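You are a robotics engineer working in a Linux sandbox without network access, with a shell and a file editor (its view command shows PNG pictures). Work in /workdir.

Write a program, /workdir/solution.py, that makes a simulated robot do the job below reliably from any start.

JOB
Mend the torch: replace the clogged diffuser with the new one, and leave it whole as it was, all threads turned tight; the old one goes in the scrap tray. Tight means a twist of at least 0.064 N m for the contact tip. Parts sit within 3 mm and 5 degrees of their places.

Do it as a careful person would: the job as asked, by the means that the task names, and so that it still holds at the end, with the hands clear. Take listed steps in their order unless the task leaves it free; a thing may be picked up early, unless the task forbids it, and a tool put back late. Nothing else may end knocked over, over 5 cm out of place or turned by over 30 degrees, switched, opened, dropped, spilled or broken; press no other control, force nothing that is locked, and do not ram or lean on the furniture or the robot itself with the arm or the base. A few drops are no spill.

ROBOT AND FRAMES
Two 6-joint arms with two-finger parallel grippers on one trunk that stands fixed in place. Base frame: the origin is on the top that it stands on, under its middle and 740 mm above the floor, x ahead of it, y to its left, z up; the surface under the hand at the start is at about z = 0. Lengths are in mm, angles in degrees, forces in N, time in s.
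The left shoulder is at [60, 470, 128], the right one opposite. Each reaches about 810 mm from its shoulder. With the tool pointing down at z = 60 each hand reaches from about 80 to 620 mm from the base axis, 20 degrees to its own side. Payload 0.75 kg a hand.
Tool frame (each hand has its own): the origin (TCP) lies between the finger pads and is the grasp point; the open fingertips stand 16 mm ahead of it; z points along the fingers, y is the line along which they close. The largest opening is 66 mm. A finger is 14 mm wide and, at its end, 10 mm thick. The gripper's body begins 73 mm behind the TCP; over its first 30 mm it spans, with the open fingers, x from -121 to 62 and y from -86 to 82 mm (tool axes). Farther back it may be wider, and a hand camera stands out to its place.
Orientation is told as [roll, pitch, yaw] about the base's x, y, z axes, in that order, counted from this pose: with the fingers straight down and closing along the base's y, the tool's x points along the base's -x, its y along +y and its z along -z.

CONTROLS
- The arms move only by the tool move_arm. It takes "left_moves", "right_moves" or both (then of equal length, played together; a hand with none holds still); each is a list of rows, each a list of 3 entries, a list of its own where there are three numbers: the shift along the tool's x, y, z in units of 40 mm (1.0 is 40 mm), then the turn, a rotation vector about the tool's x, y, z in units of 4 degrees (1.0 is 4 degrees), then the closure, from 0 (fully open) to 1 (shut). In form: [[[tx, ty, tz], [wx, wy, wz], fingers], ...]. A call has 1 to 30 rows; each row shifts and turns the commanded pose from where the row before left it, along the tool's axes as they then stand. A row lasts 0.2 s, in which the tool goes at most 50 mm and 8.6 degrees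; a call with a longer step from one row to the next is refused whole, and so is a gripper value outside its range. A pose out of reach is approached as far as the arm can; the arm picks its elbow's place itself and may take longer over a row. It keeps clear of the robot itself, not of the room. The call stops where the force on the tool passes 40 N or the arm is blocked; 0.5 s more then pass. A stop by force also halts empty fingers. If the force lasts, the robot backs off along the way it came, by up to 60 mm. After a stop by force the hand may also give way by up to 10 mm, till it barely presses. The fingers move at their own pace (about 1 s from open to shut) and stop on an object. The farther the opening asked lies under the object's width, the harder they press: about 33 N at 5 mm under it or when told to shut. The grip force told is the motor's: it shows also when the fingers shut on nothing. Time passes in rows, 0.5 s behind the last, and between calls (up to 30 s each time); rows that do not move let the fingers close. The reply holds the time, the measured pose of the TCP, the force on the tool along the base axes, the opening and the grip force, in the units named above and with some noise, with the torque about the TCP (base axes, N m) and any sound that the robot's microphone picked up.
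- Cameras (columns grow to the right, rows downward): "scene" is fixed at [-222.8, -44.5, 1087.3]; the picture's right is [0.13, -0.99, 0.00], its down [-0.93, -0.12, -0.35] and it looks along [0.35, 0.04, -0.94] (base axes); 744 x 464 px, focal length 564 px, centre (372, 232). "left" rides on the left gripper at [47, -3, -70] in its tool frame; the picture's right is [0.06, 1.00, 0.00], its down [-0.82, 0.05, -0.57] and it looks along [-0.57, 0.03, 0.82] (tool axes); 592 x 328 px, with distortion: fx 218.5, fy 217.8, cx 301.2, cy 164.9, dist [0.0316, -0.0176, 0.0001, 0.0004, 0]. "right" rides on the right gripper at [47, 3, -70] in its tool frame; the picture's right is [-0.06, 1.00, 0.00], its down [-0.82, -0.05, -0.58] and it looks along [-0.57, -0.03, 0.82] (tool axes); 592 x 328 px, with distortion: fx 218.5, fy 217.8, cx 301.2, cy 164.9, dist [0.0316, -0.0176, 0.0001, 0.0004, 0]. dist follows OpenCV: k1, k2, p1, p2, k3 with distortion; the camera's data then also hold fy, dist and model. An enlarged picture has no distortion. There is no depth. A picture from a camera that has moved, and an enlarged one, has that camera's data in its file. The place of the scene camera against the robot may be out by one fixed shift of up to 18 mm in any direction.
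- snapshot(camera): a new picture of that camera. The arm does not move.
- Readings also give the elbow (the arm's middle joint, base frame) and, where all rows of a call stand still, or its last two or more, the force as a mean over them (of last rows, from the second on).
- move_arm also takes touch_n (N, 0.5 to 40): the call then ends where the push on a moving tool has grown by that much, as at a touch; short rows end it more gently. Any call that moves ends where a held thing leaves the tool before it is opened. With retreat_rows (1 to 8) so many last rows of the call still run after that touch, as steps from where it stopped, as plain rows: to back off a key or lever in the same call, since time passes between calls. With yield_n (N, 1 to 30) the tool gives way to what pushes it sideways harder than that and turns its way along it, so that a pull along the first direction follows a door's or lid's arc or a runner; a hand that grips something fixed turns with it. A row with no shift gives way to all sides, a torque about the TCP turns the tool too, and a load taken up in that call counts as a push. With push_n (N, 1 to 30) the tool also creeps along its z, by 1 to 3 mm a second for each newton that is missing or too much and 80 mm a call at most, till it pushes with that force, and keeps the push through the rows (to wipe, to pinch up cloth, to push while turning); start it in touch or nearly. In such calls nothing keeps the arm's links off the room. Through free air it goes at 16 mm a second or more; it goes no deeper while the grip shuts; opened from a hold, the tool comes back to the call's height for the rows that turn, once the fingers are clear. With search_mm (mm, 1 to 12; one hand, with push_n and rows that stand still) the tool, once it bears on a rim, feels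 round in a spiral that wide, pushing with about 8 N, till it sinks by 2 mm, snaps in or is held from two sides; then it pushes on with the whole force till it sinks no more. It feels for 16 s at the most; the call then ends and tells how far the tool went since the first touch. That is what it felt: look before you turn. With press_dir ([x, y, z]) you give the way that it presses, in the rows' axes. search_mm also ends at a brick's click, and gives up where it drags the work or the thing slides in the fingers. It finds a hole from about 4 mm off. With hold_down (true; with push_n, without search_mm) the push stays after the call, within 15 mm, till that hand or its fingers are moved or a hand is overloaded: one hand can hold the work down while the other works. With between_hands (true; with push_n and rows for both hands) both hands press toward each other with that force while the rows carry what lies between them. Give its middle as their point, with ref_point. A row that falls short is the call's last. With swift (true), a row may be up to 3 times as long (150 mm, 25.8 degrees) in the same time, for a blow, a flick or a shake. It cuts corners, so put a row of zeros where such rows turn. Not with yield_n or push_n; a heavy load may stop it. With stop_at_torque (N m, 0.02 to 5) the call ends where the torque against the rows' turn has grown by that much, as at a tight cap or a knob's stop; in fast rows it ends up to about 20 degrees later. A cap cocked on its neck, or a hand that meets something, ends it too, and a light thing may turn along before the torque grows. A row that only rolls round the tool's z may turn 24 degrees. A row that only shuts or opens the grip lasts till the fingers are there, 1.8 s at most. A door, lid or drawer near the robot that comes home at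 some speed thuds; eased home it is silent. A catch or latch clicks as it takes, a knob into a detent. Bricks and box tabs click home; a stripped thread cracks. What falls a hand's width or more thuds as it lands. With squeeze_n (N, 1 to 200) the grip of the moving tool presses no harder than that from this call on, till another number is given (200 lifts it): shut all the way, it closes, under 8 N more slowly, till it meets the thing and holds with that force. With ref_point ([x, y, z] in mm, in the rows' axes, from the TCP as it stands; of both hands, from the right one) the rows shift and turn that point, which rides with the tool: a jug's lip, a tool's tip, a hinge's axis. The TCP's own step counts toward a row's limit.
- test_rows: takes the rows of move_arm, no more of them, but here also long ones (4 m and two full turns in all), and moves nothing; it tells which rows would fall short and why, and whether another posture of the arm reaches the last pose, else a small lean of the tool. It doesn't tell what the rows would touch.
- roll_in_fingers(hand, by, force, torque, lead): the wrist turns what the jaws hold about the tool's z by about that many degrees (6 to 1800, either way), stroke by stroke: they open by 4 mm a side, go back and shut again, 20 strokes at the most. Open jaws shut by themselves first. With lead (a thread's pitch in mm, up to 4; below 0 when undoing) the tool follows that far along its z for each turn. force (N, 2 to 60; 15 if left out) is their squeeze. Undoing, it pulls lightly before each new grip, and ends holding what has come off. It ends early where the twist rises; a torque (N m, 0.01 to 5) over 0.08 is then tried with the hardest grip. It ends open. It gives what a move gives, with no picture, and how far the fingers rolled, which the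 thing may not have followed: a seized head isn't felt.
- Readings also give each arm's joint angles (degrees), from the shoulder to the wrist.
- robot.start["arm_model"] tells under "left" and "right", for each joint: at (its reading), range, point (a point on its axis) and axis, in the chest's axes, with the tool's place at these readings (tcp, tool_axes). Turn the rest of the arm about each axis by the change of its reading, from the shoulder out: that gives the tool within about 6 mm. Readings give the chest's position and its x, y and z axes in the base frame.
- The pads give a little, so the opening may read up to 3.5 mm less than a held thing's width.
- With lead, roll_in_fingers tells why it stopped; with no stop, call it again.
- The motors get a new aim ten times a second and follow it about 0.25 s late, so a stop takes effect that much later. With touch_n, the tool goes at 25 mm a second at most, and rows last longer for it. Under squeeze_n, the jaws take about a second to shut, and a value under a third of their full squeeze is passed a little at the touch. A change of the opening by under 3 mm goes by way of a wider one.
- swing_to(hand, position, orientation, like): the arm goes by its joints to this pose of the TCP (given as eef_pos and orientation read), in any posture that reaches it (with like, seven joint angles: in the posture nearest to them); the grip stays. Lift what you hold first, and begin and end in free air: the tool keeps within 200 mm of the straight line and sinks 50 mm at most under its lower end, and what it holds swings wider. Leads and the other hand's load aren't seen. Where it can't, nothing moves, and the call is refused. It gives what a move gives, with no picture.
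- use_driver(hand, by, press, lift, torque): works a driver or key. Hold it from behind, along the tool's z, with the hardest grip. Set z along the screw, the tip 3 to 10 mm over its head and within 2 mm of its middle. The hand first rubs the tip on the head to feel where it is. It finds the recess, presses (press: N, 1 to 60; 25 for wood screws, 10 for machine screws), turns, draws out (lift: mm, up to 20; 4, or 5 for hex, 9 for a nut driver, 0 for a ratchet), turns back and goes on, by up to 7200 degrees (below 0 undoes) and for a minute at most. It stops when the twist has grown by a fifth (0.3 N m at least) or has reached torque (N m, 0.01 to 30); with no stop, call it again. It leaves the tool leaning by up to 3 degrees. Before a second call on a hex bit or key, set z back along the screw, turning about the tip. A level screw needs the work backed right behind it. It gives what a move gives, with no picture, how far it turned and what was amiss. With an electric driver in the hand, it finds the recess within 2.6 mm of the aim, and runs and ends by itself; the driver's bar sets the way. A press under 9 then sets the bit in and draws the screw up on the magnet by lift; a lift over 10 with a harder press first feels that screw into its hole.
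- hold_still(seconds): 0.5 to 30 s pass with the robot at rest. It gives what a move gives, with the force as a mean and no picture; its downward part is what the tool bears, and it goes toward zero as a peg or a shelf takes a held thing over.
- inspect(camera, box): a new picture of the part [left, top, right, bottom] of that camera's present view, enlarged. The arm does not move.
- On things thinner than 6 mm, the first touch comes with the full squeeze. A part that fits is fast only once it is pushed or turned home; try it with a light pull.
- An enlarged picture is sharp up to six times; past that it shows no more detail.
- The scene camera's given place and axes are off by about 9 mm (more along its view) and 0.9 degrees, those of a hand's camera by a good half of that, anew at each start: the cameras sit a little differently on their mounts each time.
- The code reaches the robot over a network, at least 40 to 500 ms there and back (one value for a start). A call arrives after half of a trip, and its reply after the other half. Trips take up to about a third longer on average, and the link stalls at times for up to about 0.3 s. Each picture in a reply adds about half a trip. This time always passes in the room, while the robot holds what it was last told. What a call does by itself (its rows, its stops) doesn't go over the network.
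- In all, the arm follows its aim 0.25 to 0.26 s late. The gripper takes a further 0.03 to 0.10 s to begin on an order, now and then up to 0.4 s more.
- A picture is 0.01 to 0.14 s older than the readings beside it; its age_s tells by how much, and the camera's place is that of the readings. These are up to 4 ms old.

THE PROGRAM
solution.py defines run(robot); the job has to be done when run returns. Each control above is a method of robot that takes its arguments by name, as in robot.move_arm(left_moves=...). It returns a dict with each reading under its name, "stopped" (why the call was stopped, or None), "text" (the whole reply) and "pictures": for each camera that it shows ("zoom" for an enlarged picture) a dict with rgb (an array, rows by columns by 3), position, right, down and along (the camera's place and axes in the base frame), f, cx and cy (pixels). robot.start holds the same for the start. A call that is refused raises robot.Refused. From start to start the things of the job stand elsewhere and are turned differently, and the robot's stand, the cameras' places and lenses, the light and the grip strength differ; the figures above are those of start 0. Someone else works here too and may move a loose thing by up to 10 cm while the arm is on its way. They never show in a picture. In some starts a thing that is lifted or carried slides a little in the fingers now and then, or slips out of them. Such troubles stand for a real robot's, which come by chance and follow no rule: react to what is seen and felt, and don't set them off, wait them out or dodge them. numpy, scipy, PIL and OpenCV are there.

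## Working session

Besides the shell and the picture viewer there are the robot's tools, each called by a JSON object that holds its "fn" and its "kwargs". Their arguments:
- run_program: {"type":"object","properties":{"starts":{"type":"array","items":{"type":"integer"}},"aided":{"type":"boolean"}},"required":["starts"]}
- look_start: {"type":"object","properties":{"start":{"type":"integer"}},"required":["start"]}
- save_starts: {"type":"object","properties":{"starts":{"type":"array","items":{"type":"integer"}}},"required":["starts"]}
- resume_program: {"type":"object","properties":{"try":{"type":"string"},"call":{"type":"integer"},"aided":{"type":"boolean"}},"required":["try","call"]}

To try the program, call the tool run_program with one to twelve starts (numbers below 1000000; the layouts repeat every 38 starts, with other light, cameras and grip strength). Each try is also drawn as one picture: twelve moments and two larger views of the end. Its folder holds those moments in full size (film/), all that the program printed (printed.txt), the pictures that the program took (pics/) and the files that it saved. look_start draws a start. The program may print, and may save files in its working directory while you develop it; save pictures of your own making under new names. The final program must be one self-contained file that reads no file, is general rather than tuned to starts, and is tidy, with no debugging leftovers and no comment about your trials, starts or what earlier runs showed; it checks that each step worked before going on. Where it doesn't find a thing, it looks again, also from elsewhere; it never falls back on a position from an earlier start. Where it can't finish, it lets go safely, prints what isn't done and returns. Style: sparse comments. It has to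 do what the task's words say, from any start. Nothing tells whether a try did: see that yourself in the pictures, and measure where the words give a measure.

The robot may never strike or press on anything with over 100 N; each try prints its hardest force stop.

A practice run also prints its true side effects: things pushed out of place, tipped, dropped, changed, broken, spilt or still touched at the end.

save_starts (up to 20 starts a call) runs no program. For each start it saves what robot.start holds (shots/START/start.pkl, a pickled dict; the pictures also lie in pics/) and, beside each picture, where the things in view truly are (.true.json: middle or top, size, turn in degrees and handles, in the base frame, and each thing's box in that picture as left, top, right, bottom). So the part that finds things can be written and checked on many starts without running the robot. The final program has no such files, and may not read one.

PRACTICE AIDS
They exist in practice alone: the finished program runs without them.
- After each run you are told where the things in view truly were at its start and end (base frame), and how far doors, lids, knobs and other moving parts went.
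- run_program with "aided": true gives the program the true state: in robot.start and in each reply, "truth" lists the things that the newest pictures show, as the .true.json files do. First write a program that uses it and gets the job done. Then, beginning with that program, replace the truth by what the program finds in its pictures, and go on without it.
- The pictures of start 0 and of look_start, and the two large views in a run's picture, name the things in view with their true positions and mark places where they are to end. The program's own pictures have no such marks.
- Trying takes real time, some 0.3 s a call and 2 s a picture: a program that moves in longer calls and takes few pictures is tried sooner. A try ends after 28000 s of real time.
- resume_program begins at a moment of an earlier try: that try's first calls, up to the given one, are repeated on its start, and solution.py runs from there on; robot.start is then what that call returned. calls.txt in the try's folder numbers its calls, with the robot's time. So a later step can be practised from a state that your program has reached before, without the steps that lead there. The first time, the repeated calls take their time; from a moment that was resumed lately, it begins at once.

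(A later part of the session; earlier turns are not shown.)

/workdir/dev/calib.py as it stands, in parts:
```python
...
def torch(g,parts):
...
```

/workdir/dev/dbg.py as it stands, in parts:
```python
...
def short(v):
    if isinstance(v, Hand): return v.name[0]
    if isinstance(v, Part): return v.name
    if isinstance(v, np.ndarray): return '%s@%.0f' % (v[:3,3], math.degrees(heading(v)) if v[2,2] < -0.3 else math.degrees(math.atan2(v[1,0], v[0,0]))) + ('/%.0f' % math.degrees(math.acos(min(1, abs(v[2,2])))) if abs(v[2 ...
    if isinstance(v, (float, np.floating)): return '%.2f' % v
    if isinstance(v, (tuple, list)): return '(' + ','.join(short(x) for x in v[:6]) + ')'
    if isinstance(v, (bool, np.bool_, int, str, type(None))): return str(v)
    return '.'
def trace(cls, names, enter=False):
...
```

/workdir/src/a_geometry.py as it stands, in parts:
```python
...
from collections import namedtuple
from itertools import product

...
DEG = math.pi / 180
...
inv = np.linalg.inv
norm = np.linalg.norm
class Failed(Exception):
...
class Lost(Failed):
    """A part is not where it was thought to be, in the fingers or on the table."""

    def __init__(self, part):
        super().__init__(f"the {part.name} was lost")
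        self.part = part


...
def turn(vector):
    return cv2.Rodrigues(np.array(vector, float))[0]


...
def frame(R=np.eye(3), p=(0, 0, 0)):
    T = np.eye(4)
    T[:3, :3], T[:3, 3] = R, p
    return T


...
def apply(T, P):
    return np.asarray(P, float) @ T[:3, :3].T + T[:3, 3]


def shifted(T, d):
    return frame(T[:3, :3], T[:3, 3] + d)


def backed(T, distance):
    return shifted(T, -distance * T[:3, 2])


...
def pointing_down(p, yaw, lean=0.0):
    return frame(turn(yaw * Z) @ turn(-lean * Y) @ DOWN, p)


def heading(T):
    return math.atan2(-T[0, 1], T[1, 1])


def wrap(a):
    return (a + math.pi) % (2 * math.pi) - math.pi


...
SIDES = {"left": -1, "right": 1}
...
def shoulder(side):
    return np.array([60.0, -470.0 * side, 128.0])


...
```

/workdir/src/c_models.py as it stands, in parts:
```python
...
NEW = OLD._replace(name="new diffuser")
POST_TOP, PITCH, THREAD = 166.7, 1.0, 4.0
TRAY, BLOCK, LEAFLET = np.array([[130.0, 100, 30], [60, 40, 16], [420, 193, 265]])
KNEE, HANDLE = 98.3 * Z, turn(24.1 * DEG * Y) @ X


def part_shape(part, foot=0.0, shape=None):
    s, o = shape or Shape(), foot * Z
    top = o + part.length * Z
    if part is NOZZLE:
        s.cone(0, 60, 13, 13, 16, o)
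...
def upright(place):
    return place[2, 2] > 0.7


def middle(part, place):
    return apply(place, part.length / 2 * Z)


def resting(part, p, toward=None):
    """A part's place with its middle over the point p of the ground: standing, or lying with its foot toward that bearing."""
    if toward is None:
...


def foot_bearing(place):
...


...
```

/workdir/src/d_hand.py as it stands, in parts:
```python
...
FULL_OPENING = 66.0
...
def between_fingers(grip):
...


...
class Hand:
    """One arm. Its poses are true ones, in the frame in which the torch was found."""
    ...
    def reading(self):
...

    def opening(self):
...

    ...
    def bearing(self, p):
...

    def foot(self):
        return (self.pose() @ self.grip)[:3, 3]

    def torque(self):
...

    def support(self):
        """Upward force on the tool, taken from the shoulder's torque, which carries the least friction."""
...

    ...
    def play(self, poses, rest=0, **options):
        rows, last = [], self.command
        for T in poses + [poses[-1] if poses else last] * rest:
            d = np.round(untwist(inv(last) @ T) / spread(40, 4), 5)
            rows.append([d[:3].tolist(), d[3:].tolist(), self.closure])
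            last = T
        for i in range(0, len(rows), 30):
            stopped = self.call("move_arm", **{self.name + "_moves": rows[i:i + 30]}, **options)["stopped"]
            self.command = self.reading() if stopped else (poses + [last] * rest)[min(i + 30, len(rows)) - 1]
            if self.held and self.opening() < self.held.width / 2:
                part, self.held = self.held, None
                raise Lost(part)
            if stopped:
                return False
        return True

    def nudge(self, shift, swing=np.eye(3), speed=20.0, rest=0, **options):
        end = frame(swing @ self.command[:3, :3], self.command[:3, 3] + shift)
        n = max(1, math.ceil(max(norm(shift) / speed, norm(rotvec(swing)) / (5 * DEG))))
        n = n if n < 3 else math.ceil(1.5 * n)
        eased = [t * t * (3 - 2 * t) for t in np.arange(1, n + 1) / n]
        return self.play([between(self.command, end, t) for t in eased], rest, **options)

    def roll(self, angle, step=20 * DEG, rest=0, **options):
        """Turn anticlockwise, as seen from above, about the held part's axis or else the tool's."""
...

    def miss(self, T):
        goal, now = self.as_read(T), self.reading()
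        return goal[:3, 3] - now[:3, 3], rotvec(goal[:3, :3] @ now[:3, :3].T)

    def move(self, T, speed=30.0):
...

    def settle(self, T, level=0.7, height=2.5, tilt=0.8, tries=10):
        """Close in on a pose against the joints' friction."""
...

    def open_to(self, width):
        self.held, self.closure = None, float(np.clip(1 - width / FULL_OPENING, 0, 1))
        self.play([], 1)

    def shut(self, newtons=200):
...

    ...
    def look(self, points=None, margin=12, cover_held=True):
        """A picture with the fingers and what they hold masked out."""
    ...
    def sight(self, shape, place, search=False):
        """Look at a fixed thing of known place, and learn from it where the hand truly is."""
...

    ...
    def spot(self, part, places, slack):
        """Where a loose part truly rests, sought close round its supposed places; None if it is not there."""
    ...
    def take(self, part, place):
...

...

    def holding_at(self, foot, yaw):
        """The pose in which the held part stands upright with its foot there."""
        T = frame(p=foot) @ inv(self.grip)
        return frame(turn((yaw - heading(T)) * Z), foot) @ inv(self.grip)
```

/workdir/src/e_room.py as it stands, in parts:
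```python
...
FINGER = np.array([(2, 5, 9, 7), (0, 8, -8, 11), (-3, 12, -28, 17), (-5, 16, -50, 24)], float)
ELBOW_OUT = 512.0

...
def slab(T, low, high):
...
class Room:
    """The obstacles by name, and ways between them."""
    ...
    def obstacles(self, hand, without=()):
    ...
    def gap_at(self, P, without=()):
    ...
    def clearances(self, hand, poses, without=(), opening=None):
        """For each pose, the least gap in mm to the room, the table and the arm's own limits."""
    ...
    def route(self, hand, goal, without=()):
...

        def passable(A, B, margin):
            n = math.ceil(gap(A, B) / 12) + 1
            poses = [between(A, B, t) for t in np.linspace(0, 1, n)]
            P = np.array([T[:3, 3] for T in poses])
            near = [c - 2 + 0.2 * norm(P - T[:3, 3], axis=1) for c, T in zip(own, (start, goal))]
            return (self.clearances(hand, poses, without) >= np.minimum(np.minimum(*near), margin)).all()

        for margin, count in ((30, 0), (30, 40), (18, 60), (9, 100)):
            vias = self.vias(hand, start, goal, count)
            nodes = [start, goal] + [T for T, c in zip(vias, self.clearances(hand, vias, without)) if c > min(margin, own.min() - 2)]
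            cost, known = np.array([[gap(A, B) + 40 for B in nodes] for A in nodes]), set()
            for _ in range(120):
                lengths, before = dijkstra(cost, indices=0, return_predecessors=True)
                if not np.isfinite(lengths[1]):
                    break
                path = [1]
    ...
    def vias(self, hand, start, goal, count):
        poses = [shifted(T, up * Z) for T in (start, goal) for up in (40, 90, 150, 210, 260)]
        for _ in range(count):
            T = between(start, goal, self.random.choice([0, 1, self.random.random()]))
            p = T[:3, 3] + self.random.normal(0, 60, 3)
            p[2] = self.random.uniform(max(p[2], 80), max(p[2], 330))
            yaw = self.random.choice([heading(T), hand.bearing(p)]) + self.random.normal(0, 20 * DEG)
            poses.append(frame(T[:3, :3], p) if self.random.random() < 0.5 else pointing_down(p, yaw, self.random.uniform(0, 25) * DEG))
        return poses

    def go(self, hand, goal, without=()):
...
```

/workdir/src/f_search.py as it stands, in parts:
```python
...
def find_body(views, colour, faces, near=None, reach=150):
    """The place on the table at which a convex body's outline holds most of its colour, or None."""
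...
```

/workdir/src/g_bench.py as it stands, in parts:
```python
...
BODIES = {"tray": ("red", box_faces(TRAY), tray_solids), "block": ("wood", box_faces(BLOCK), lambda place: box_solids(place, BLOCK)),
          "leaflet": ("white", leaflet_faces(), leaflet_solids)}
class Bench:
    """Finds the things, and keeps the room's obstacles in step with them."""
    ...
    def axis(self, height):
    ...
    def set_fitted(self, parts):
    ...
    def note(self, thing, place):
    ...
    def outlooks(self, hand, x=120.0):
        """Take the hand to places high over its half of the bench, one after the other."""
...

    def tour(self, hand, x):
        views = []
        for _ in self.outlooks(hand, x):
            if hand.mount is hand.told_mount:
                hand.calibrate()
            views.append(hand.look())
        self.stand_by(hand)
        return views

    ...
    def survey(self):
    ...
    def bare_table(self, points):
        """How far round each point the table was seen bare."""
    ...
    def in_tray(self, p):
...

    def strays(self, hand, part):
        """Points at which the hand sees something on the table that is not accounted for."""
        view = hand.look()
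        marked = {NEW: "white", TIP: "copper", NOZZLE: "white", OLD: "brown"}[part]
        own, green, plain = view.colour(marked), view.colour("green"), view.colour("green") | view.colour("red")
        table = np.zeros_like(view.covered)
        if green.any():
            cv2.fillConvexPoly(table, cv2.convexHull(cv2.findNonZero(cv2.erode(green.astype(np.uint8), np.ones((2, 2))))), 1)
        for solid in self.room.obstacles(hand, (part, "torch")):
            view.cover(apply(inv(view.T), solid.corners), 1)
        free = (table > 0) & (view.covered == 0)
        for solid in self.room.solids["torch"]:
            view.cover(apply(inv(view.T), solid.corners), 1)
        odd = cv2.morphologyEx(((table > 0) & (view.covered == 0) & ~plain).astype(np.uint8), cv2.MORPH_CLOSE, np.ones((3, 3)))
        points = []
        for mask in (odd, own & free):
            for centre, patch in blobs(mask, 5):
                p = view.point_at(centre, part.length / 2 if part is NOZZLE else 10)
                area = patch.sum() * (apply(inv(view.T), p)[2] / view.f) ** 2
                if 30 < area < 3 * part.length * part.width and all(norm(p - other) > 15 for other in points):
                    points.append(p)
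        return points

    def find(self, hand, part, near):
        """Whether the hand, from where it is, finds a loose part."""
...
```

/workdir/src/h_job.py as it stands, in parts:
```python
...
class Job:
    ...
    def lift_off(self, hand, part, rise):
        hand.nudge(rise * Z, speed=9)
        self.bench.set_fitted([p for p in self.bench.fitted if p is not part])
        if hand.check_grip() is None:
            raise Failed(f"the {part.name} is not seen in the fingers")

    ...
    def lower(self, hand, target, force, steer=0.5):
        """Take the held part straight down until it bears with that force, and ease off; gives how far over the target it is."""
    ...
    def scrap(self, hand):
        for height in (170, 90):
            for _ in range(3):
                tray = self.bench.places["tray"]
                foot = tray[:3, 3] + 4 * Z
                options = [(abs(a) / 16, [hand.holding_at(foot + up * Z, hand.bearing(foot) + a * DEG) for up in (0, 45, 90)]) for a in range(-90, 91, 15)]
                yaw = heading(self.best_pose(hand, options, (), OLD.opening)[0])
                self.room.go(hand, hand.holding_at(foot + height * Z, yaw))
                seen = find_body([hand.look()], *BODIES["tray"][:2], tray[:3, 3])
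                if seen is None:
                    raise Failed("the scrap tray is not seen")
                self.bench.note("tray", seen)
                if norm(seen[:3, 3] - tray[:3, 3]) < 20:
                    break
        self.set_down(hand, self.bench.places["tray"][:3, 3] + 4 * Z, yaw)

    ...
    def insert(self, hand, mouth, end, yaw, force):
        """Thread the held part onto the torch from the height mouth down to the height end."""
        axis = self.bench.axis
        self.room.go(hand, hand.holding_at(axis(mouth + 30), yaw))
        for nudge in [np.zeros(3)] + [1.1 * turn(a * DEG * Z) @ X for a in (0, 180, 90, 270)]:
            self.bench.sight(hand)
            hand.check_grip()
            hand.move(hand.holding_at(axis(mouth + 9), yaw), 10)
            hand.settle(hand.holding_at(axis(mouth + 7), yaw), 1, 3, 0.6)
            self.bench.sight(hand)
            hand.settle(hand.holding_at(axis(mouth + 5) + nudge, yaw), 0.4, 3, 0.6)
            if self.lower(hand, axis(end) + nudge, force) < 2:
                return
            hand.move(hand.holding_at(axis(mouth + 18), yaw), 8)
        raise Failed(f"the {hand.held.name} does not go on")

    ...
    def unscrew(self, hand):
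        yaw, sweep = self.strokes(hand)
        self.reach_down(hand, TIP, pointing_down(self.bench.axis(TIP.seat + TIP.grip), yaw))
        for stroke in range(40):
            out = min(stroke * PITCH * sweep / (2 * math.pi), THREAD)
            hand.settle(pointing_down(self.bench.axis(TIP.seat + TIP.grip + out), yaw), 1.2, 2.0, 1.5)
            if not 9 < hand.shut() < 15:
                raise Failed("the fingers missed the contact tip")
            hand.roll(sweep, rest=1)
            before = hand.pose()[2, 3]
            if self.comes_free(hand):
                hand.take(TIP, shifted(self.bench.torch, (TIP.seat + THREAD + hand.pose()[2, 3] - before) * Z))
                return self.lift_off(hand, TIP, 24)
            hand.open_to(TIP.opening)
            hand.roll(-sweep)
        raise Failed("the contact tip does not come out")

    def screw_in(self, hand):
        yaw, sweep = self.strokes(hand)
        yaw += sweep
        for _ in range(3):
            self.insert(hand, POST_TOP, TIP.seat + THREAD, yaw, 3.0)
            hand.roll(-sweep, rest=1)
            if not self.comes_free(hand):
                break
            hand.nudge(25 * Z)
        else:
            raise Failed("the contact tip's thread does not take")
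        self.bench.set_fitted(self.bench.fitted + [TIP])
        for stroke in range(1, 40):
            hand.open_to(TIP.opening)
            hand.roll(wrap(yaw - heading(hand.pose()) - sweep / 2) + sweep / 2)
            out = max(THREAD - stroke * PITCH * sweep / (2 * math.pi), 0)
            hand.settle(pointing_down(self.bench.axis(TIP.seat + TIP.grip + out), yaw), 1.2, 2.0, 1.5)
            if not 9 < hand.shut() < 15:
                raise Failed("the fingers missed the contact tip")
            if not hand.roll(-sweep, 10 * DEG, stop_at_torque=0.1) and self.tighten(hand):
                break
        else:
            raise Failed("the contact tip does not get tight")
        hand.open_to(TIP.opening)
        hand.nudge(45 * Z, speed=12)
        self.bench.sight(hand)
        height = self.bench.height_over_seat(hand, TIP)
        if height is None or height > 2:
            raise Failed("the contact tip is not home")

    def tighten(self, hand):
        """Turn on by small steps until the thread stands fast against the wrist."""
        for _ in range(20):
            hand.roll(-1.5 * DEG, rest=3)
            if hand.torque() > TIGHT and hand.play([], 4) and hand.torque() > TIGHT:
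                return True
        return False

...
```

```bash
cd /workdir && cat > src/h_plan.py <<'E'
# ---------------------------------------------------------------- choosing poses

def grasps(hand, part, place, to_fit):
    """Ways to take a loose part, as (penalty, the part's place, pose); to_fit asks for a hold in which it can be stood up."""
    if upright(place):
        foot = place[:3, 3]
        return [(abs(a) / 16 + abs(lean) / 3 + up, place, pointing_down(foot + (part.grip + up) * Z, hand.bearing(foot) + a * DEG, lean * DEG))
                for lean in (0, 12, 24, 36, -12) for a in range(-150, 151, 10) for up in (0, 6)]
    centre, ways = middle(part, place), []
    ground = centre - part.width / 2 * Z
    for toward in foot_bearing(place) + np.array([0, math.pi] if part in (OLD, NEW) else [0]):
        place = resting(part, ground, toward)
        point = apply(place, part.slant_grip * Z) if to_fit else centre
        for a, lean, penalty in ((0, 45, 0), (0, 38, 3), (180, -30, 6)) if to_fit else ((0, 0, 0), (180, 0, 0), (0, 15, 5), (180, 15, 5)):
            pose = pointing_down(point, toward + a * DEG, lean * DEG)
            ways.append((penalty, place, backed(pose, (17 - part.width / 2) / math.cos(lean * DEG))))
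    return ways


class Planner:
    def __init__(self, room, bench):
        self.room, self.bench = room, bench

    def roomiest(self, hand, options, without, opening):
        """Of options (penalty, result, poses), the result whose poses have most room for least penalty, and that room."""
        best = (-np.inf, None, -np.inf)
        for penalty, result, poses in sorted(options, key=lambda option: option[0]):
            if ROOMY - penalty <= best[0]:
                break
            room = self.room.clearances(hand, poses, without + ("other arm",), opening).min()
            if min(room, ROOMY) - penalty > best[0]:
                best = (min(room, ROOMY) - penalty, result, room)
        return best[1:]

    def heading_at_torch(self, hand, pose_at, rise, opening, sweep=0.0):
        """The heading from which the hand can rise, and turn anticlockwise by sweep, most freely; and its room."""
        natural, turns = hand.bearing(self.bench.axis(0)), np.linspace(-sweep / 2, sweep / 2, 9 if sweep else 1)
        options = [(5 * abs(a), natural + a - sweep / 2, [shifted(pose_at(natural + a + t), up * Z) for t in turns for up in (0, rise / 2, rise)])
                   for a in np.arange(-170, 171, 10) * DEG]
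        return self.roomiest(hand, options, ("post",), opening)

    def strokes(self, hand, pose_at):
        """The heading at the strokes' clockwise end, and their sweep: two flats of the hexagon, or one where room is short."""
        for sweep in (120 * DEG, 60 * DEG):
            yaw, room = self.heading_at_torch(hand, pose_at, 36, TIP.opening, sweep)
            if room > 18:
                break
        return yaw, sweep

    def grasp(self, hand, part, place, to_fit=True):
        options = [(penalty, (place, pose), [backed(pose, back) for back in (0, 30, 65)]) for penalty, place, pose in grasps(hand, part, place, to_fit)]
        return self.roomiest(hand, options, (part,), part.opening)

    def put_down(self, hand, p, without=(), wanted=lambda yaw: 0.0):
        natural = hand.bearing(p)
        options = [(abs(a) * 4 + wanted(natural + a), natural + a, [hand.holding_at(p + up * Z, natural + a) for up in (0, 45, 90)])
                   for a in np.arange(-165, 166, 15) * DEG]
        return self.roomiest(hand, options, without, hand.held.opening)

    def free_spot(self, hand, taker):
        """A point of the table and a heading at which to put the held part so that taker can pick it up well."""
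        part, bench = hand.held, self.bench
        spots = np.array([(x, y, 0.0) for x in range(-140, 361, 20) for y in range(-300, 301, 20)])
        others = [place[:3, 3] for thing, place in bench.places.items() if place is not None and thing not in BODIES] + [bench.axis(0)]
        apart = np.min([norm(spots - p, axis=1) for p in others], 0)
        awkward = sum(np.maximum(np.abs(norm((spots - shoulder(h.side))[:, :2], axis=1) - 380) - 70, 0) for h in {hand, taker})
        bare = np.minimum(bench.bare_table(spots), self.room.gap_at(spots + 10 * Z))
        merit = np.minimum(bare, 90) + 0.3 * np.minimum(apart, 200) - 0.4 * awkward - 0.04 * norm(spots - bench.axis(0), axis=1) - 999 * (bare < 30)
        best = (2, None)
        for p in spots[np.argsort(-merit)[:30]]:
            def outward(yaw):
                toward = foot_bearing(hand.holding_at(p, yaw) @ hand.grip)
                return 0.0 if toward is None else 20 * abs(wrap(toward - taker.bearing(p)))
            yaw, room = self.put_down(hand, p, (), outward)
            if room > best[0]:
                room = min(room, self.grasp(taker, part, resting(part, p, foot_bearing(hand.holding_at(p, yaw) @ hand.grip)))[1])
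                best = max(best, (room, (p, yaw)), key=lambda e: e[0])
            if best[0] > 22:
                break
        if best[1] is None:
            raise Failed(f"there is no free place for the {part.name}")
        return best[1]

    def waiting_pose(self, hand, work):
        """A pose that leaves the other hand room at the given points."""
        spots = [shoulder(hand.side) * [1, 1, 0] + 290 * turn(a * hand.side * DEG * Z) @ X + z * Z for a in range(15, 146, 10) for z in (140, 220, 315)]
        poses = [pointing_down(p, hand.bearing(p)) for p in spots]
        apart = np.array([min(norm((p - w)[:2]) for w in work) for p in spots])
        score = 2 * np.minimum(self.room.clearances(hand, poses), 35) + np.minimum(apart, 285) - 0.1 * norm(spots - hand.pose()[:3, 3], axis=1)
        if hand.held:
            score += 0.7 * np.minimum(self.bench.bare_table(spots), 80) - 0.15 * np.array(spots)[:, 2]
        return poses[np.argmax(score)]


E
rm src/h_job.py; cat > src/i_job.py <<'E'
# ---------------------------------------------------------------- the job

TIGHT = 0.2  # N m as read at the wrist: the least twist asked for, with the joint's friction and a margin


class Job:
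    def __init__(self, robot):
        self.hands = [Hand(robot, name) for name in SIDES]
        self.room = Room(self.hands)
        self.bench = Bench(self.hands, self.room)
        self.plan = Planner(self.room, self.bench)

    def other(self, hand):
        return self.hands[self.hands[0] is hand]

    def make_way(self, hand, *work):
        """Take the hand away from the torch and from these points, unless it is away already."""
        work = [self.bench.axis(0), *work]
        if min(norm((hand.pose()[:3, 3] - p)[:2]) for p in work) < 250:
            self.room.go(hand, self.plan.waiting_pose(hand, work))

    def rise(self, hand):
        """Back out along the fingers, as far as there is room."""
        poses = [backed(hand.pose(), back) for back in (0, 25, 50, 75)]
        rooms = self.room.clearances(hand, poses, ("post", NOZZLE, TIP, OLD, NEW))
        hand.nudge(poses[int(np.cumprod(rooms >= min(rooms[0] - 3, 10)).sum()) - 1][:3, 3] - poses[0][:3, 3], speed=12)

    def release(self, hand, part):
        hand.open_to(part.opening)
        hand.nudge(-(part.length - part.grip + 45) * hand.pose()[:3, 2], speed=12)

    def grip(self, hand, part, place):
        if abs(hand.shut() - (part.width - 0.5)) > 3:
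            self.release(hand, part)
            raise Lost(part)
        hand.take(part, place)

    def check_grip(self, hand):
        part = hand.held
        if hand.check_grip() is None and hand.play([], 2) and hand.check_grip() is None:
            raise Failed(f"the {part.name} is not seen in the fingers")

    # loose parts

    def search(self, hand, part, near):
        """Find a part that was moved or has fallen."""
        bench = self.bench
        bench.note(part, None)
        if not hand.held:
            hand.open_to(FULL_OPENING)
        self.rise(hand)
        if norm((near - bench.axis(0))[:2]) < 30 and part not in bench.fitted:
            bench.sight(hand)
            if bench.height_over_seat(hand, part) is not None:
                return bench.set_fitted(bench.fitted + [part])
        self.room.solids["unseen"] = [slab(frame(), (-400, -400, 0), (600, 400, 60))]
        try:
            for looker in (hand, self.other(hand)):
                self.make_way(self.other(looker))
                for _ in chain(bench.outlooks_at(looker, near), bench.outlooks(looker), bench.outlooks(looker, 200.0), bench.outlooks(looker, 50.0)):
                    if bench.find(looker, part, near):
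                        return
        finally:
            del self.room.solids["unseen"]
        raise Failed(f"the {part.name} is nowhere to be seen")

    def pick(self, hand, part, place, grasp):
        self.make_way(self.other(hand), place[:3, 3])
        hand.open_to(part.opening)
        relative, planned = inv(place) @ grasp, middle(part, place)
        over = part.length - part.grip if upright(place) else 0
        self.room.go(hand, backed(grasp, 65 + over))
        for back, level in ((32 + over, 2.0), (0 if upright(place) else 6, 0.8), (None, 1.0)):
            place = hand.spot(part, [place], 6 if back is None else 14)
            if place is None:
                raise Lost(part)
            if norm(middle(part, place) - planned) > 12:
                self.bench.note(part, place)
                return self.rise(hand)
            if back is not None:
                hand.move(backed(place @ relative, back), 15)
                hand.settle(backed(place @ relative, back), level, 2.5 * level)
        if upright(place):
            hand.settle(place @ relative, 1.0, 2.5)
        else:
            hand.lower(place @ relative, 1.5, 2.0)
        self.grip(hand, part, place)
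        self.bench.note(part, None)
        hand.nudge(12 * Z - 35 * hand.pose()[:3, 2], speed=12)
        self.check_grip(hand)

    def fetch(self, hand, part, to_fit=True):
        """Get a loose part into this hand; one that lies awkwardly is first moved."""
        for _ in range(5):
            if hand.held is part:
                return self.check_grip(hand)
            place = self.bench.places.get(part)
            if place is None:
                raise Lost(part)
            way, room = self.plan.grasp(hand, part, place, to_fit)
            helpers = [(*self.plan.grasp(h, part, place, False), h) for h in self.hands if not h.held] if room < 4 else []
            other_way, other_room, helper = max(helpers, key=lambda e: e[1], default=(None, -np.inf, None))
            if max(room, other_room) < 0:
                raise Failed(f"there is no room to pick up the {part.name}")
            if room + 2 > other_room:
                self.pick(hand, part, *way)
            else:
                self.pick(helper, part, *other_way)
                if helper.held:
                    self.put_aside(helper, hand)
        raise Failed(f"the {part.name} could not be picked up")

    def set_down(self, hand, p, yaw):
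        part = hand.held
        self.make_way(self.other(hand), p)
        self.room.go(hand, hand.holding_at(p + 45 * Z, yaw))
        self.check_grip(hand)
        hand.move(hand.holding_at(p + 12 * Z, yaw), 15)
        hand.settle(hand.holding_at(p + 9 * Z, yaw), 2, 4, 1)
        hand.lower(hand.holding_at(p, yaw), 2.0, 6.0, 0.0)
        place = hand.pose() @ hand.grip
        place = resting(part, np.r_[middle(part, place)[:2], p[2]], foot_bearing(place))
        self.bench.note(part, place)
        self.release(hand, part)
        place = hand.spot(part, [place], 10)
        if place is None:
            raise Lost(part)
        self.bench.note(part, place)

    def put_aside(self, hand, taker):
        self.set_down(hand, *self.plan.free_spot(hand, taker))

    def over_tray(self, hand):
        """Bring the held part over the tray, wherever that now is; gives the point and heading for it."""
        for height in (170, 170, 170, 90, 90, 90):
            p = self.bench.places["tray"][:3, 3] + 4 * Z
            yaw, room = self.plan.put_down(hand, p)
            self.make_way(self.other(hand), p)
            self.room.go(hand, hand.holding_at(p + height * Z, yaw))
            if not self.bench.find_tray(hand) and not any(self.bench.find_tray(hand) for _ in self.bench.outlooks(hand)):
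                raise Failed("the scrap tray is not seen")
            if height < 100 and room > 0 and norm((self.bench.places["tray"][:3, 3] - p)[:2]) < 12:
                return self.bench.places["tray"][:3, 3] + 4 * Z, yaw
        raise Failed("the scrap tray cannot be reached")

    # at the torch

    def reach_down(self, hand, part, height, yaw):
        """Bring the open fingers round a part whose foot is at that height on the torch."""
        grasp = pointing_down(self.bench.axis(height + part.grip), yaw)
        above = backed(grasp, part.length - part.grip + 36)
        self.make_way(self.other(hand))
        hand.open_to(part.opening)
        self.room.go(hand, above)
        self.bench.sight(hand)
        hand.settle(above, 1.2, 5)
        hand.move(grasp, 15)
        hand.settle(grasp, 1.2)
        self.bench.sight(hand)
        hand.settle(grasp, 0.8)

    def grip_on_torch(self, hand, part, height, rise):
        yaw, _ = self.plan.heading_at_torch(hand, lambda a: pointing_down(self.bench.axis(height + part.grip), a), rise, part.opening)
        self.reach_down(hand, part, height, yaw)
        self.grip(hand, part, shifted(self.bench.torch, height * Z))
        return yaw

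    def lift_off(self, hand, part):
        self.bench.set_fitted([p for p in self.bench.fitted if p is not part])
        hand.nudge((part.mouth + 24 - hand.foot()[2]) * Z, speed=9)
        self.check_grip(hand)

    def insert(self, hand, end, yaw, force):
        """Thread the held part onto the torch till its foot is at the height end."""
        def at(height, aside=0):
            return hand.holding_at(self.bench.axis(height) + aside, yaw)

        mouth = hand.held.mouth
        self.make_way(self.other(hand))
        self.room.go(hand, at(mouth + 30))
        for aside in [0, 0] + [1.1 * turn(a * DEG * Z) @ X for a in (0, 180, 90, 270)]:
            self.bench.sight(hand)
            self.check_grip(hand)
            hand.move(at(mouth + 9), 10)
            hand.settle(at(mouth + 7), 1, 3, 0.6)
            self.bench.sight(hand)
            hand.settle(at(mouth + 5, aside), 0.4, 3, 0.8)
            if hand.lower(at(end, aside), force) < 2:
                return
            hand.move(at(mouth + 18), 8)
        raise Failed(f"the {hand.held.name} does not go on")

    def height_over_seat(self, hand, part):
        self.bench.sight(hand)
        height = self.bench.height_over_seat(hand, part)
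        if height is None:
            self.bench.set_fitted([p for p in self.bench.fitted if p is not part])
            raise Lost(part)
        return height

    def slip_on(self, hand, part, force):
        bench = self.bench
        if part not in bench.fitted:
            self.fetch(hand, part)
            yaw, _ = self.plan.heading_at_torch(hand, lambda a: hand.holding_at(bench.axis(part.seat), a), part.mouth - part.seat + 20, part.opening)
            self.insert(hand, part.seat, yaw, force)
            bench.set_fitted(bench.fitted + [part])
            self.release(hand, part)
        for _ in range(3):
            height = self.height_over_seat(hand, part)
            if height < 2:
                return
            yaw = self.grip_on_torch(hand, part, part.seat + height, 40)
            hand.lower(hand.holding_at(bench.axis(part.seat), yaw), force + 5)
            self.release(hand, part)
        raise Failed(f"the {part.name} does not go home")

    # the thread

    def comes_free(self, hand):
        before = hand.reading()[2, 3]
        hand.nudge(10 * Z, speed=5, rest=2)
        if hand.reading()[2, 3] - before > 3:
            return True
        hand.nudge(-10 * Z)
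        return False

    def on_tip(self, yaw, out=0.0):
        return pointing_down(self.bench.axis(TIP.seat + TIP.grip + out), yaw)

    def regrip_tip(self, hand, yaw, out):
        hand.settle(self.on_tip(yaw, float(np.clip(out, 0, THREAD))), 1.2, 2.0, 1.5)
        if not 9 < hand.shut() < 15:
            self.release(hand, TIP)
            raise Failed("the fingers missed the contact tip")

    def unscrew(self, hand):
        yaw, sweep = self.plan.strokes(hand, self.on_tip)
        self.reach_down(hand, TIP, TIP.seat, yaw)
        for out in np.arange(0, 2 * THREAD, PITCH * sweep / (2 * math.pi)):
            self.regrip_tip(hand, yaw, out)
            hand.roll(sweep, rest=1)
            before = hand.pose()[2, 3]
            if self.comes_free(hand):
                hand.take(TIP, shifted(self.bench.torch, (TIP.seat + THREAD + hand.pose()[2, 3] - before) * Z))
                return self.lift_off(hand, TIP)
            hand.open_to(TIP.opening)
            hand.roll(-sweep)
        self.release(hand, TIP)
        raise Failed("the contact tip does not come out")

    def start_thread(self, hand):
        yaw, sweep = self.plan.strokes(hand, lambda a: hand.holding_at(self.bench.axis(TIP.seat + THREAD), a))
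        for _ in range(3):
            self.insert(hand, TIP.seat + THREAD, yaw + sweep, 4.0)
            hand.roll(-sweep, rest=1)
            if not self.comes_free(hand):
                self.bench.set_fitted(self.bench.fitted + [TIP])
                return self.release(hand, TIP)
            hand.nudge(25 * Z)
        raise Failed("the contact tip's thread does not take")

    def screw_home(self, hand):
        yaw, sweep = self.plan.strokes(hand, self.on_tip)
        start = self.height_over_seat(hand, TIP)
        self.reach_down(hand, TIP, TIP.seat + start, yaw + sweep)
        for out in np.arange(start, start - 1.6 * THREAD, -PITCH * sweep / (2 * math.pi)):
            self.regrip_tip(hand, yaw + sweep, out)
            if not hand.roll(-sweep, 10 * DEG, stop_at_torque=0.1) and self.tighten(hand):
                self.release(hand, TIP)
                if self.height_over_seat(hand, TIP) > 2:
                    raise Failed("the contact tip binds before it is home")
                return
            hand.open_to(TIP.opening)
            hand.roll(wrap(yaw + sweep / 2 - heading(hand.pose())) + sweep / 2)
        self.release(hand, TIP)
        raise Failed("the contact tip does not get tight")

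    def tighten(self, hand):
        """Turn on by small steps until the thread stands fast against the wrist."""
        for _ in range(16):
            hand.roll(-1.5 * DEG, rest=3)
            if hand.torque() > TIGHT and hand.play([], 4) and hand.torque() > TIGHT:
                return True
        return False

    # the steps, each of which can be taken up again where it broke off

    def take_off_nozzle(self, hand):
        if NOZZLE in self.bench.fitted:
            self.grip_on_torch(hand, NOZZLE, NOZZLE.seat, 90)
            self.lift_off(hand, NOZZLE)
        if hand.held:
            self.put_aside(hand, hand)

    def take_out_tip(self, hand):
        if TIP in self.bench.fitted:
            self.unscrew(hand)
        self.make_way(hand, self.bench.places[NEW][:3, 3])

    def scrap_old(self, hand):
        bench = self.bench
        if OLD in bench.fitted:
            self.grip_on_torch(hand, OLD, OLD.seat, 45)
            self.lift_off(hand, OLD)
        elif hand.held is not OLD and bench.places.get(OLD) is not None and bench.in_tray(middle(OLD, bench.places[OLD])):
            return
        self.fetch(hand, OLD, False)
        self.set_down(hand, *self.over_tray(hand))

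    def screw_in_tip(self, hand):
        if TIP not in self.bench.fitted:
            hand.play([], 1)
            self.fetch(hand, TIP)
            self.start_thread(hand)
        self.screw_home(hand)

    def persist(self, hand, step):
        lost = None
        for attempts_left in range(5, -1, -1):
            try:
                if lost:
                    place, seeker = self.bench.places.get(lost.part), lost.hand or hand
                    self.search(seeker, lost.part, seeker.pose()[:3, 3] if place is None else place[:3, 3])
                    lost = None
                return step(hand)
            except Failed as trouble:
                if not attempts_left:
                    raise
                if isinstance(trouble, Lost):
                    lost = trouble
                else:
                    self.rise(hand)

    def let_go(self):
        for hand in self.hands:
            try:
                if hand.held:
                    self.put_aside(hand, hand)
            except Failed as trouble:
                print(trouble)
            if not hand.held:
                hand.open_to(FULL_OPENING)
                self.rise(hand)

    def mend(self):
        self.bench.survey()
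        tray = self.bench.places["tray"][:3, 3]
        near, far = sorted(self.hands, key=lambda hand: norm(shoulder(hand.side) - tray))
        steps = [("nozzle off", far, self.take_off_nozzle),
                 ("contact tip out", far, self.take_out_tip),
                 ("clogged diffuser into the tray", near, self.scrap_old),
                 ("new diffuser on", near, lambda hand: self.slip_on(hand, NEW, 5.0)),
                 ("contact tip in and tight", far, self.screw_in_tip),
                 ("nozzle on", far, lambda hand: self.slip_on(hand, NOZZLE, 18.0)),
                 ("hands clear", far, self.make_way)]
        for i, (_, hand, step) in enumerate(steps):
            try:
                self.persist(hand, step)
            except Failed as trouble:
                print(f"Stopped because {trouble}. Not done: {', '.join(name for name, _, _ in steps[i:])}.")
                return self.let_go()
        print("The torch is mended.")


def run(robot):
    Job(robot).mend()
E
python3 - <<'E'
p='/workdir/src/a_geometry.py'; s=open(p).read()
s=s.replace("import product","import chain, product").replace('''    def __init__(self, part):
        super().__init__(f"the {part.name} was lost")
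        self.part = part''','''    def __init__(self, part, hand=None):
        super().__init__(f"the {part.name} was lost")
        self.part, self.hand = part, hand''')
open(p,'w').write(s)
p='/workdir/src/c_models.py'; s=open(p).read()
a=s.index('# seat:'); b=s.index('TRAY, BLOCK')
s=s[:a]+'''POST_TOP, PITCH, THREAD = 166.7, 1.0, 4.0
# Heights of a part's foot on the torch: at its seat, and at the mouth where it comes free.
# Heights over its foot of the grasp from above and of a slanting one; the fingers' opening round it.
Part = namedtuple("Part", "name length width seat mouth grip slant_grip opening")
NOZZLE = Part("nozzle", 76.0, 26.0, 125.0, 199.0, 53.0, 48.0, 46.0)
TIP = Part("contact tip", 40.0, 12.0, 159.0, POST_TOP, 29.0, 18.0, 24.0)
OLD = Part("clogged diffuser", 22.0, 18.0, 145.0, POST_TOP, 21.0, 13.0, 38.0)
NEW = OLD._replace(name="new diffuser")
'''+s[b:]
open(p,'w').write(s)
p='/workdir/src/e_room.py'; s=open(p).read()
s=s.replace("ELBOW_OUT = 512.0","ELBOW_OUT, ROOMY = 512.0, 30.0").replace("((30, 0), (30, 40), (18, 60), (9, 100))","((ROOMY, 0), (ROOMY, 40), (18, 60), (9, 100))")
s=s.replace('''        for _ in range(count):
''','''        if count:
            poses += [pointing_down(np.r_[T[:2, 3], z], hand.bearing(T[:3, 3]) + a * DEG, 10 * DEG) for T in (start, goal) for z in (160, 290) for a in (-80, 0, 80)]
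        for _ in range(count):
''')
open(p,'w').write(s)
p='/workdir/src/d_hand.py'; s=open(p).read()
s=s.replace('''            if self.held and self.opening() < self.held.width / 2:
                part, self.held = self.held, None
                raise Lost(part)''','''            if self.held and (self.opening() < self.held.width / 2 or "left the tool" in (stopped or "")):
                part, self.held = self.held, None
                raise Lost(part, self)''')
s=s.replace('''        end = frame(swing @ self.command[:3, :3], self.command[:3, 3] + shift)
        n = max(1, math.ceil(max(norm(shift) / speed,''','''        R = swing @ self.command[:3, :3]
        end = frame(R, apply(self.command, self.point()) + shift - R @ self.point())
        n = max(1, math.ceil(max(norm((end - self.command)[:3, 3]) / speed,''')
s=s.replace("return goal[:3, 3] - now[:3, 3], rotvec","return apply(goal, self.point()) - apply(now, self.point()), rotvec")
s=s.replace('''    def foot(self):''','''    def point(self):
        """The point of the tool's frame that is steered: the held part's foot, or else the TCP."""
        return self.grip[:3, 3] if self.held else np.zeros(3)

    def foot(self):''')
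s=s.replace('''    def open_to(self''','''    def lower(self, T, force, beyond=6.0, steer=0.5):
        """Go straight down toward a pose until the hand bears with that force, and ease off; gives how far over it the hand got."""
        def step(down):
            shift, swing = self.miss(T)
            self.nudge(steer * shift * [1, 1, 0] - down * Z, turn(0.6 * swing), rest=1)
            return -self.miss(T)[0][2]

        radius, height = norm((T[:3, 3] - shoulder(self.side))[:2]), -self.miss(T)[0][2]
        drag, least = max(self.support(), 1500 / radius), radius / 160
        for _ in range(70):
            height = step(np.clip(height / 4, least, 6))
            if self.support() > drag + force or height < -beyond:
                break
        for _ in range(8):
            if self.support() < drag + 2:
                break
            step(-least * max(1, (self.support() - drag) / 8))
        return height

    def open_to(self''')
a=s.index('    def holding_at')
s=s[:a]+'''    def holding_at(self, p, yaw):
        """The pose in which the held part rests on p: standing, or lying if it is held crosswise."""
        if abs(self.grip[2, 2]) < 0.4:
            T = pointing_down(p, yaw, math.atan(self.grip[2, 2] / self.grip[0, 2]))
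            return shifted(T, p + self.held.width / 2 * Z - middle(self.held, T @ self.grip))
        return frame(turn((yaw - heading(inv(self.grip))) * Z), p) @ inv(self.grip)


'''
open(p,'w').write(s)
p='/workdir/src/g_bench.py'; s=open(p).read()
s=s.replace('''    def tour(self''','''    def outlooks_at(self, hand, p):
        """Take the hand to places from which it sees round the point p."""
        for a, height in ((0, 230), (50, 290), (-50, 290)):
            yaw = hand.bearing(p) + a * DEG
            pose = pointing_down(np.r_[p[:2], height] - 70 * turn(yaw * Z) @ X, yaw)
            if self.room.clearances(hand, [pose])[0] > 15:
                self.room.go(hand, pose)
                hand.play([], 2)
                yield

    def tour(self''')
s=s.replace('''    def strays(self''','''    def find_tray(self, hand):
        place = find_body([hand.look()], *BODIES["tray"][:2], self.places["tray"][:3, 3])
        if place is not None:
            self.note("tray", place)
        return place is not None

    def strays(self''')
s=s.replace('self.room.obstacles(hand, (part, "torch"))','self.room.obstacles(hand, (part, "torch", "unseen"))')
open(p,'w').write(s)
p='/workdir/dev/dbg.py'; s=open(p).read()
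a=s.index("QUIET =")
s=s[:a]+'''QUIET = ('note', 'route', 'heading_at_torch', 'grasp', 'free_spot', 'check_grip', 'calibrate', 'height_over_seat', 'strays', 'find')
trace(Hand, 'sight spot check_grip calibrate lower')
trace(Room, 'route'); trace(Bench, 'note height_over_seat strays'); trace(Bench, 'survey find', True)
trace(Job, 'take_off_nozzle take_out_tip scrap_old slip_on screw_in_tip search pick set_down insert screw_home let_go', True)
trace(Planner, 'heading_at_torch grasp free_spot'); trace(Job, 'grip tighten comes_free')
'''
open(p,'w').write(s)
E
dev/build.sh dev/e0.py; python3 - <<'E'
import sys; sys.path.insert(0,'/workdir/dev')
from sv import *
class H(Hand):
    def __init__(s): pass
h=H(); h.held=TIP
for lean in (0,15,-12):
  for a in (0,180):
    place=resting(TIP,np.array([100.,50,0]),0.5); pose=backed(pointing_down(middle(TIP,place),0.5+a*DEG,lean*DEG),11)
    h.grip=between_fingers(inv(pose)@place); T=h.holding_at(np.array([10.,20,0]),1.0); P=T@h.grip; print(short(T),middle(TIP,P),P[:3,2], foot_bearing(P),foot_bearing(place))
pose=pointing_down(middle(TIP,place),0.5,45*DEG); h.grip=between_fingers(inv(pose)@place); T=h.holding_at(np.array([10.,20,0]),1.0); print(short(T),T[:3,2],(T@h.grip)[:3,2:].T)
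E
```

```text
[10. 20. 17.]@57 [10. 20.  6.] [-0.5 -0.8  0. ] 1.0 0.5000000000000001
[10. 20. 17.]@57 [10. 20.  6.] [0.5 0.8 0. ] -2.141592653589793 0.5000000000000001
[11.5 22.4 16.6]@57/15 [10. 20.  6.] [-0.5 -0.7  0.5] 1.0 0.5000000000000001
[11.5 22.4 16.6]@57/15 [10. 20.  6.] [ 0.5  0.7 -0.5] -2.141592653589793 0.5000000000000001
[ 8.8 18.1 16.8]@57/12 [10. 20.  6.] [-0.5 -0.8 -0.4] 1.0 0.5000000000000001
[ 8.8 18.1 16.8]@57/12 [10. 20.  6.] [0.5 0.8 0.4] -2.141592653589793 0.5000000000000001
[10. 20. 20.]@57/45 [-0.4 -0.6 -0.7] [[ 0.  0.  1.]
 [10. 20.  0.]]
```

```bash
cd /workdir && wc -l src/*.py && ls dev runs | head -120
```

```text
  137 src/a_geometry.py
  221 src/b_vision.py
  115 src/c_models.py
  288 src/d_hand.py
  156 src/e_room.py
   97 src/f_search.py
  185 src/g_bench.py
   94 src/h_plan.py
  367 src/i_job.py
 1660 total
dev:
ba.py
brief.sh
build.sh
cal2.pkl
cal2.py
calib.py
close16.pkl
dbg.py
e0.py
e1.py
e2.py
e3.py
e4.py
e5.py
e6.py
eng.py
err1.py
fing.pkl
fing.py
fing2.py
geo.py
k.py
kin.py
last.py
layouts.pkl
lib0.py
log.py
offline.py
out.sh
runexp.py
show.py
sol.py
st.pkl
sv.py
t1.py
t2.py
t3.py
util.py
v1.py

runs:
003_start0
004_start0
004_start30
005_start0
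006_start0
007_start0
008_start0
008_start2
008_start3
008_start8
009_start2
010_start0
011_start0
012_start0
013_start0
014_start0
015_start0
016_start0
017_start0
018_start0
019_start0
020_start1
020_start11
020_start14
020_start15
020_start16
020_start18
020_start24
020_start26
020_start28
020_start31
020_start34
020_start5
021_start1
021_start24
021_start26
021_start5
022_start1
022_start10
022_start11
022_start18
022_start28
022_start31
022_start36
022_start7
023_start0
024_start1
024_start10
024_start28
024_start5
```

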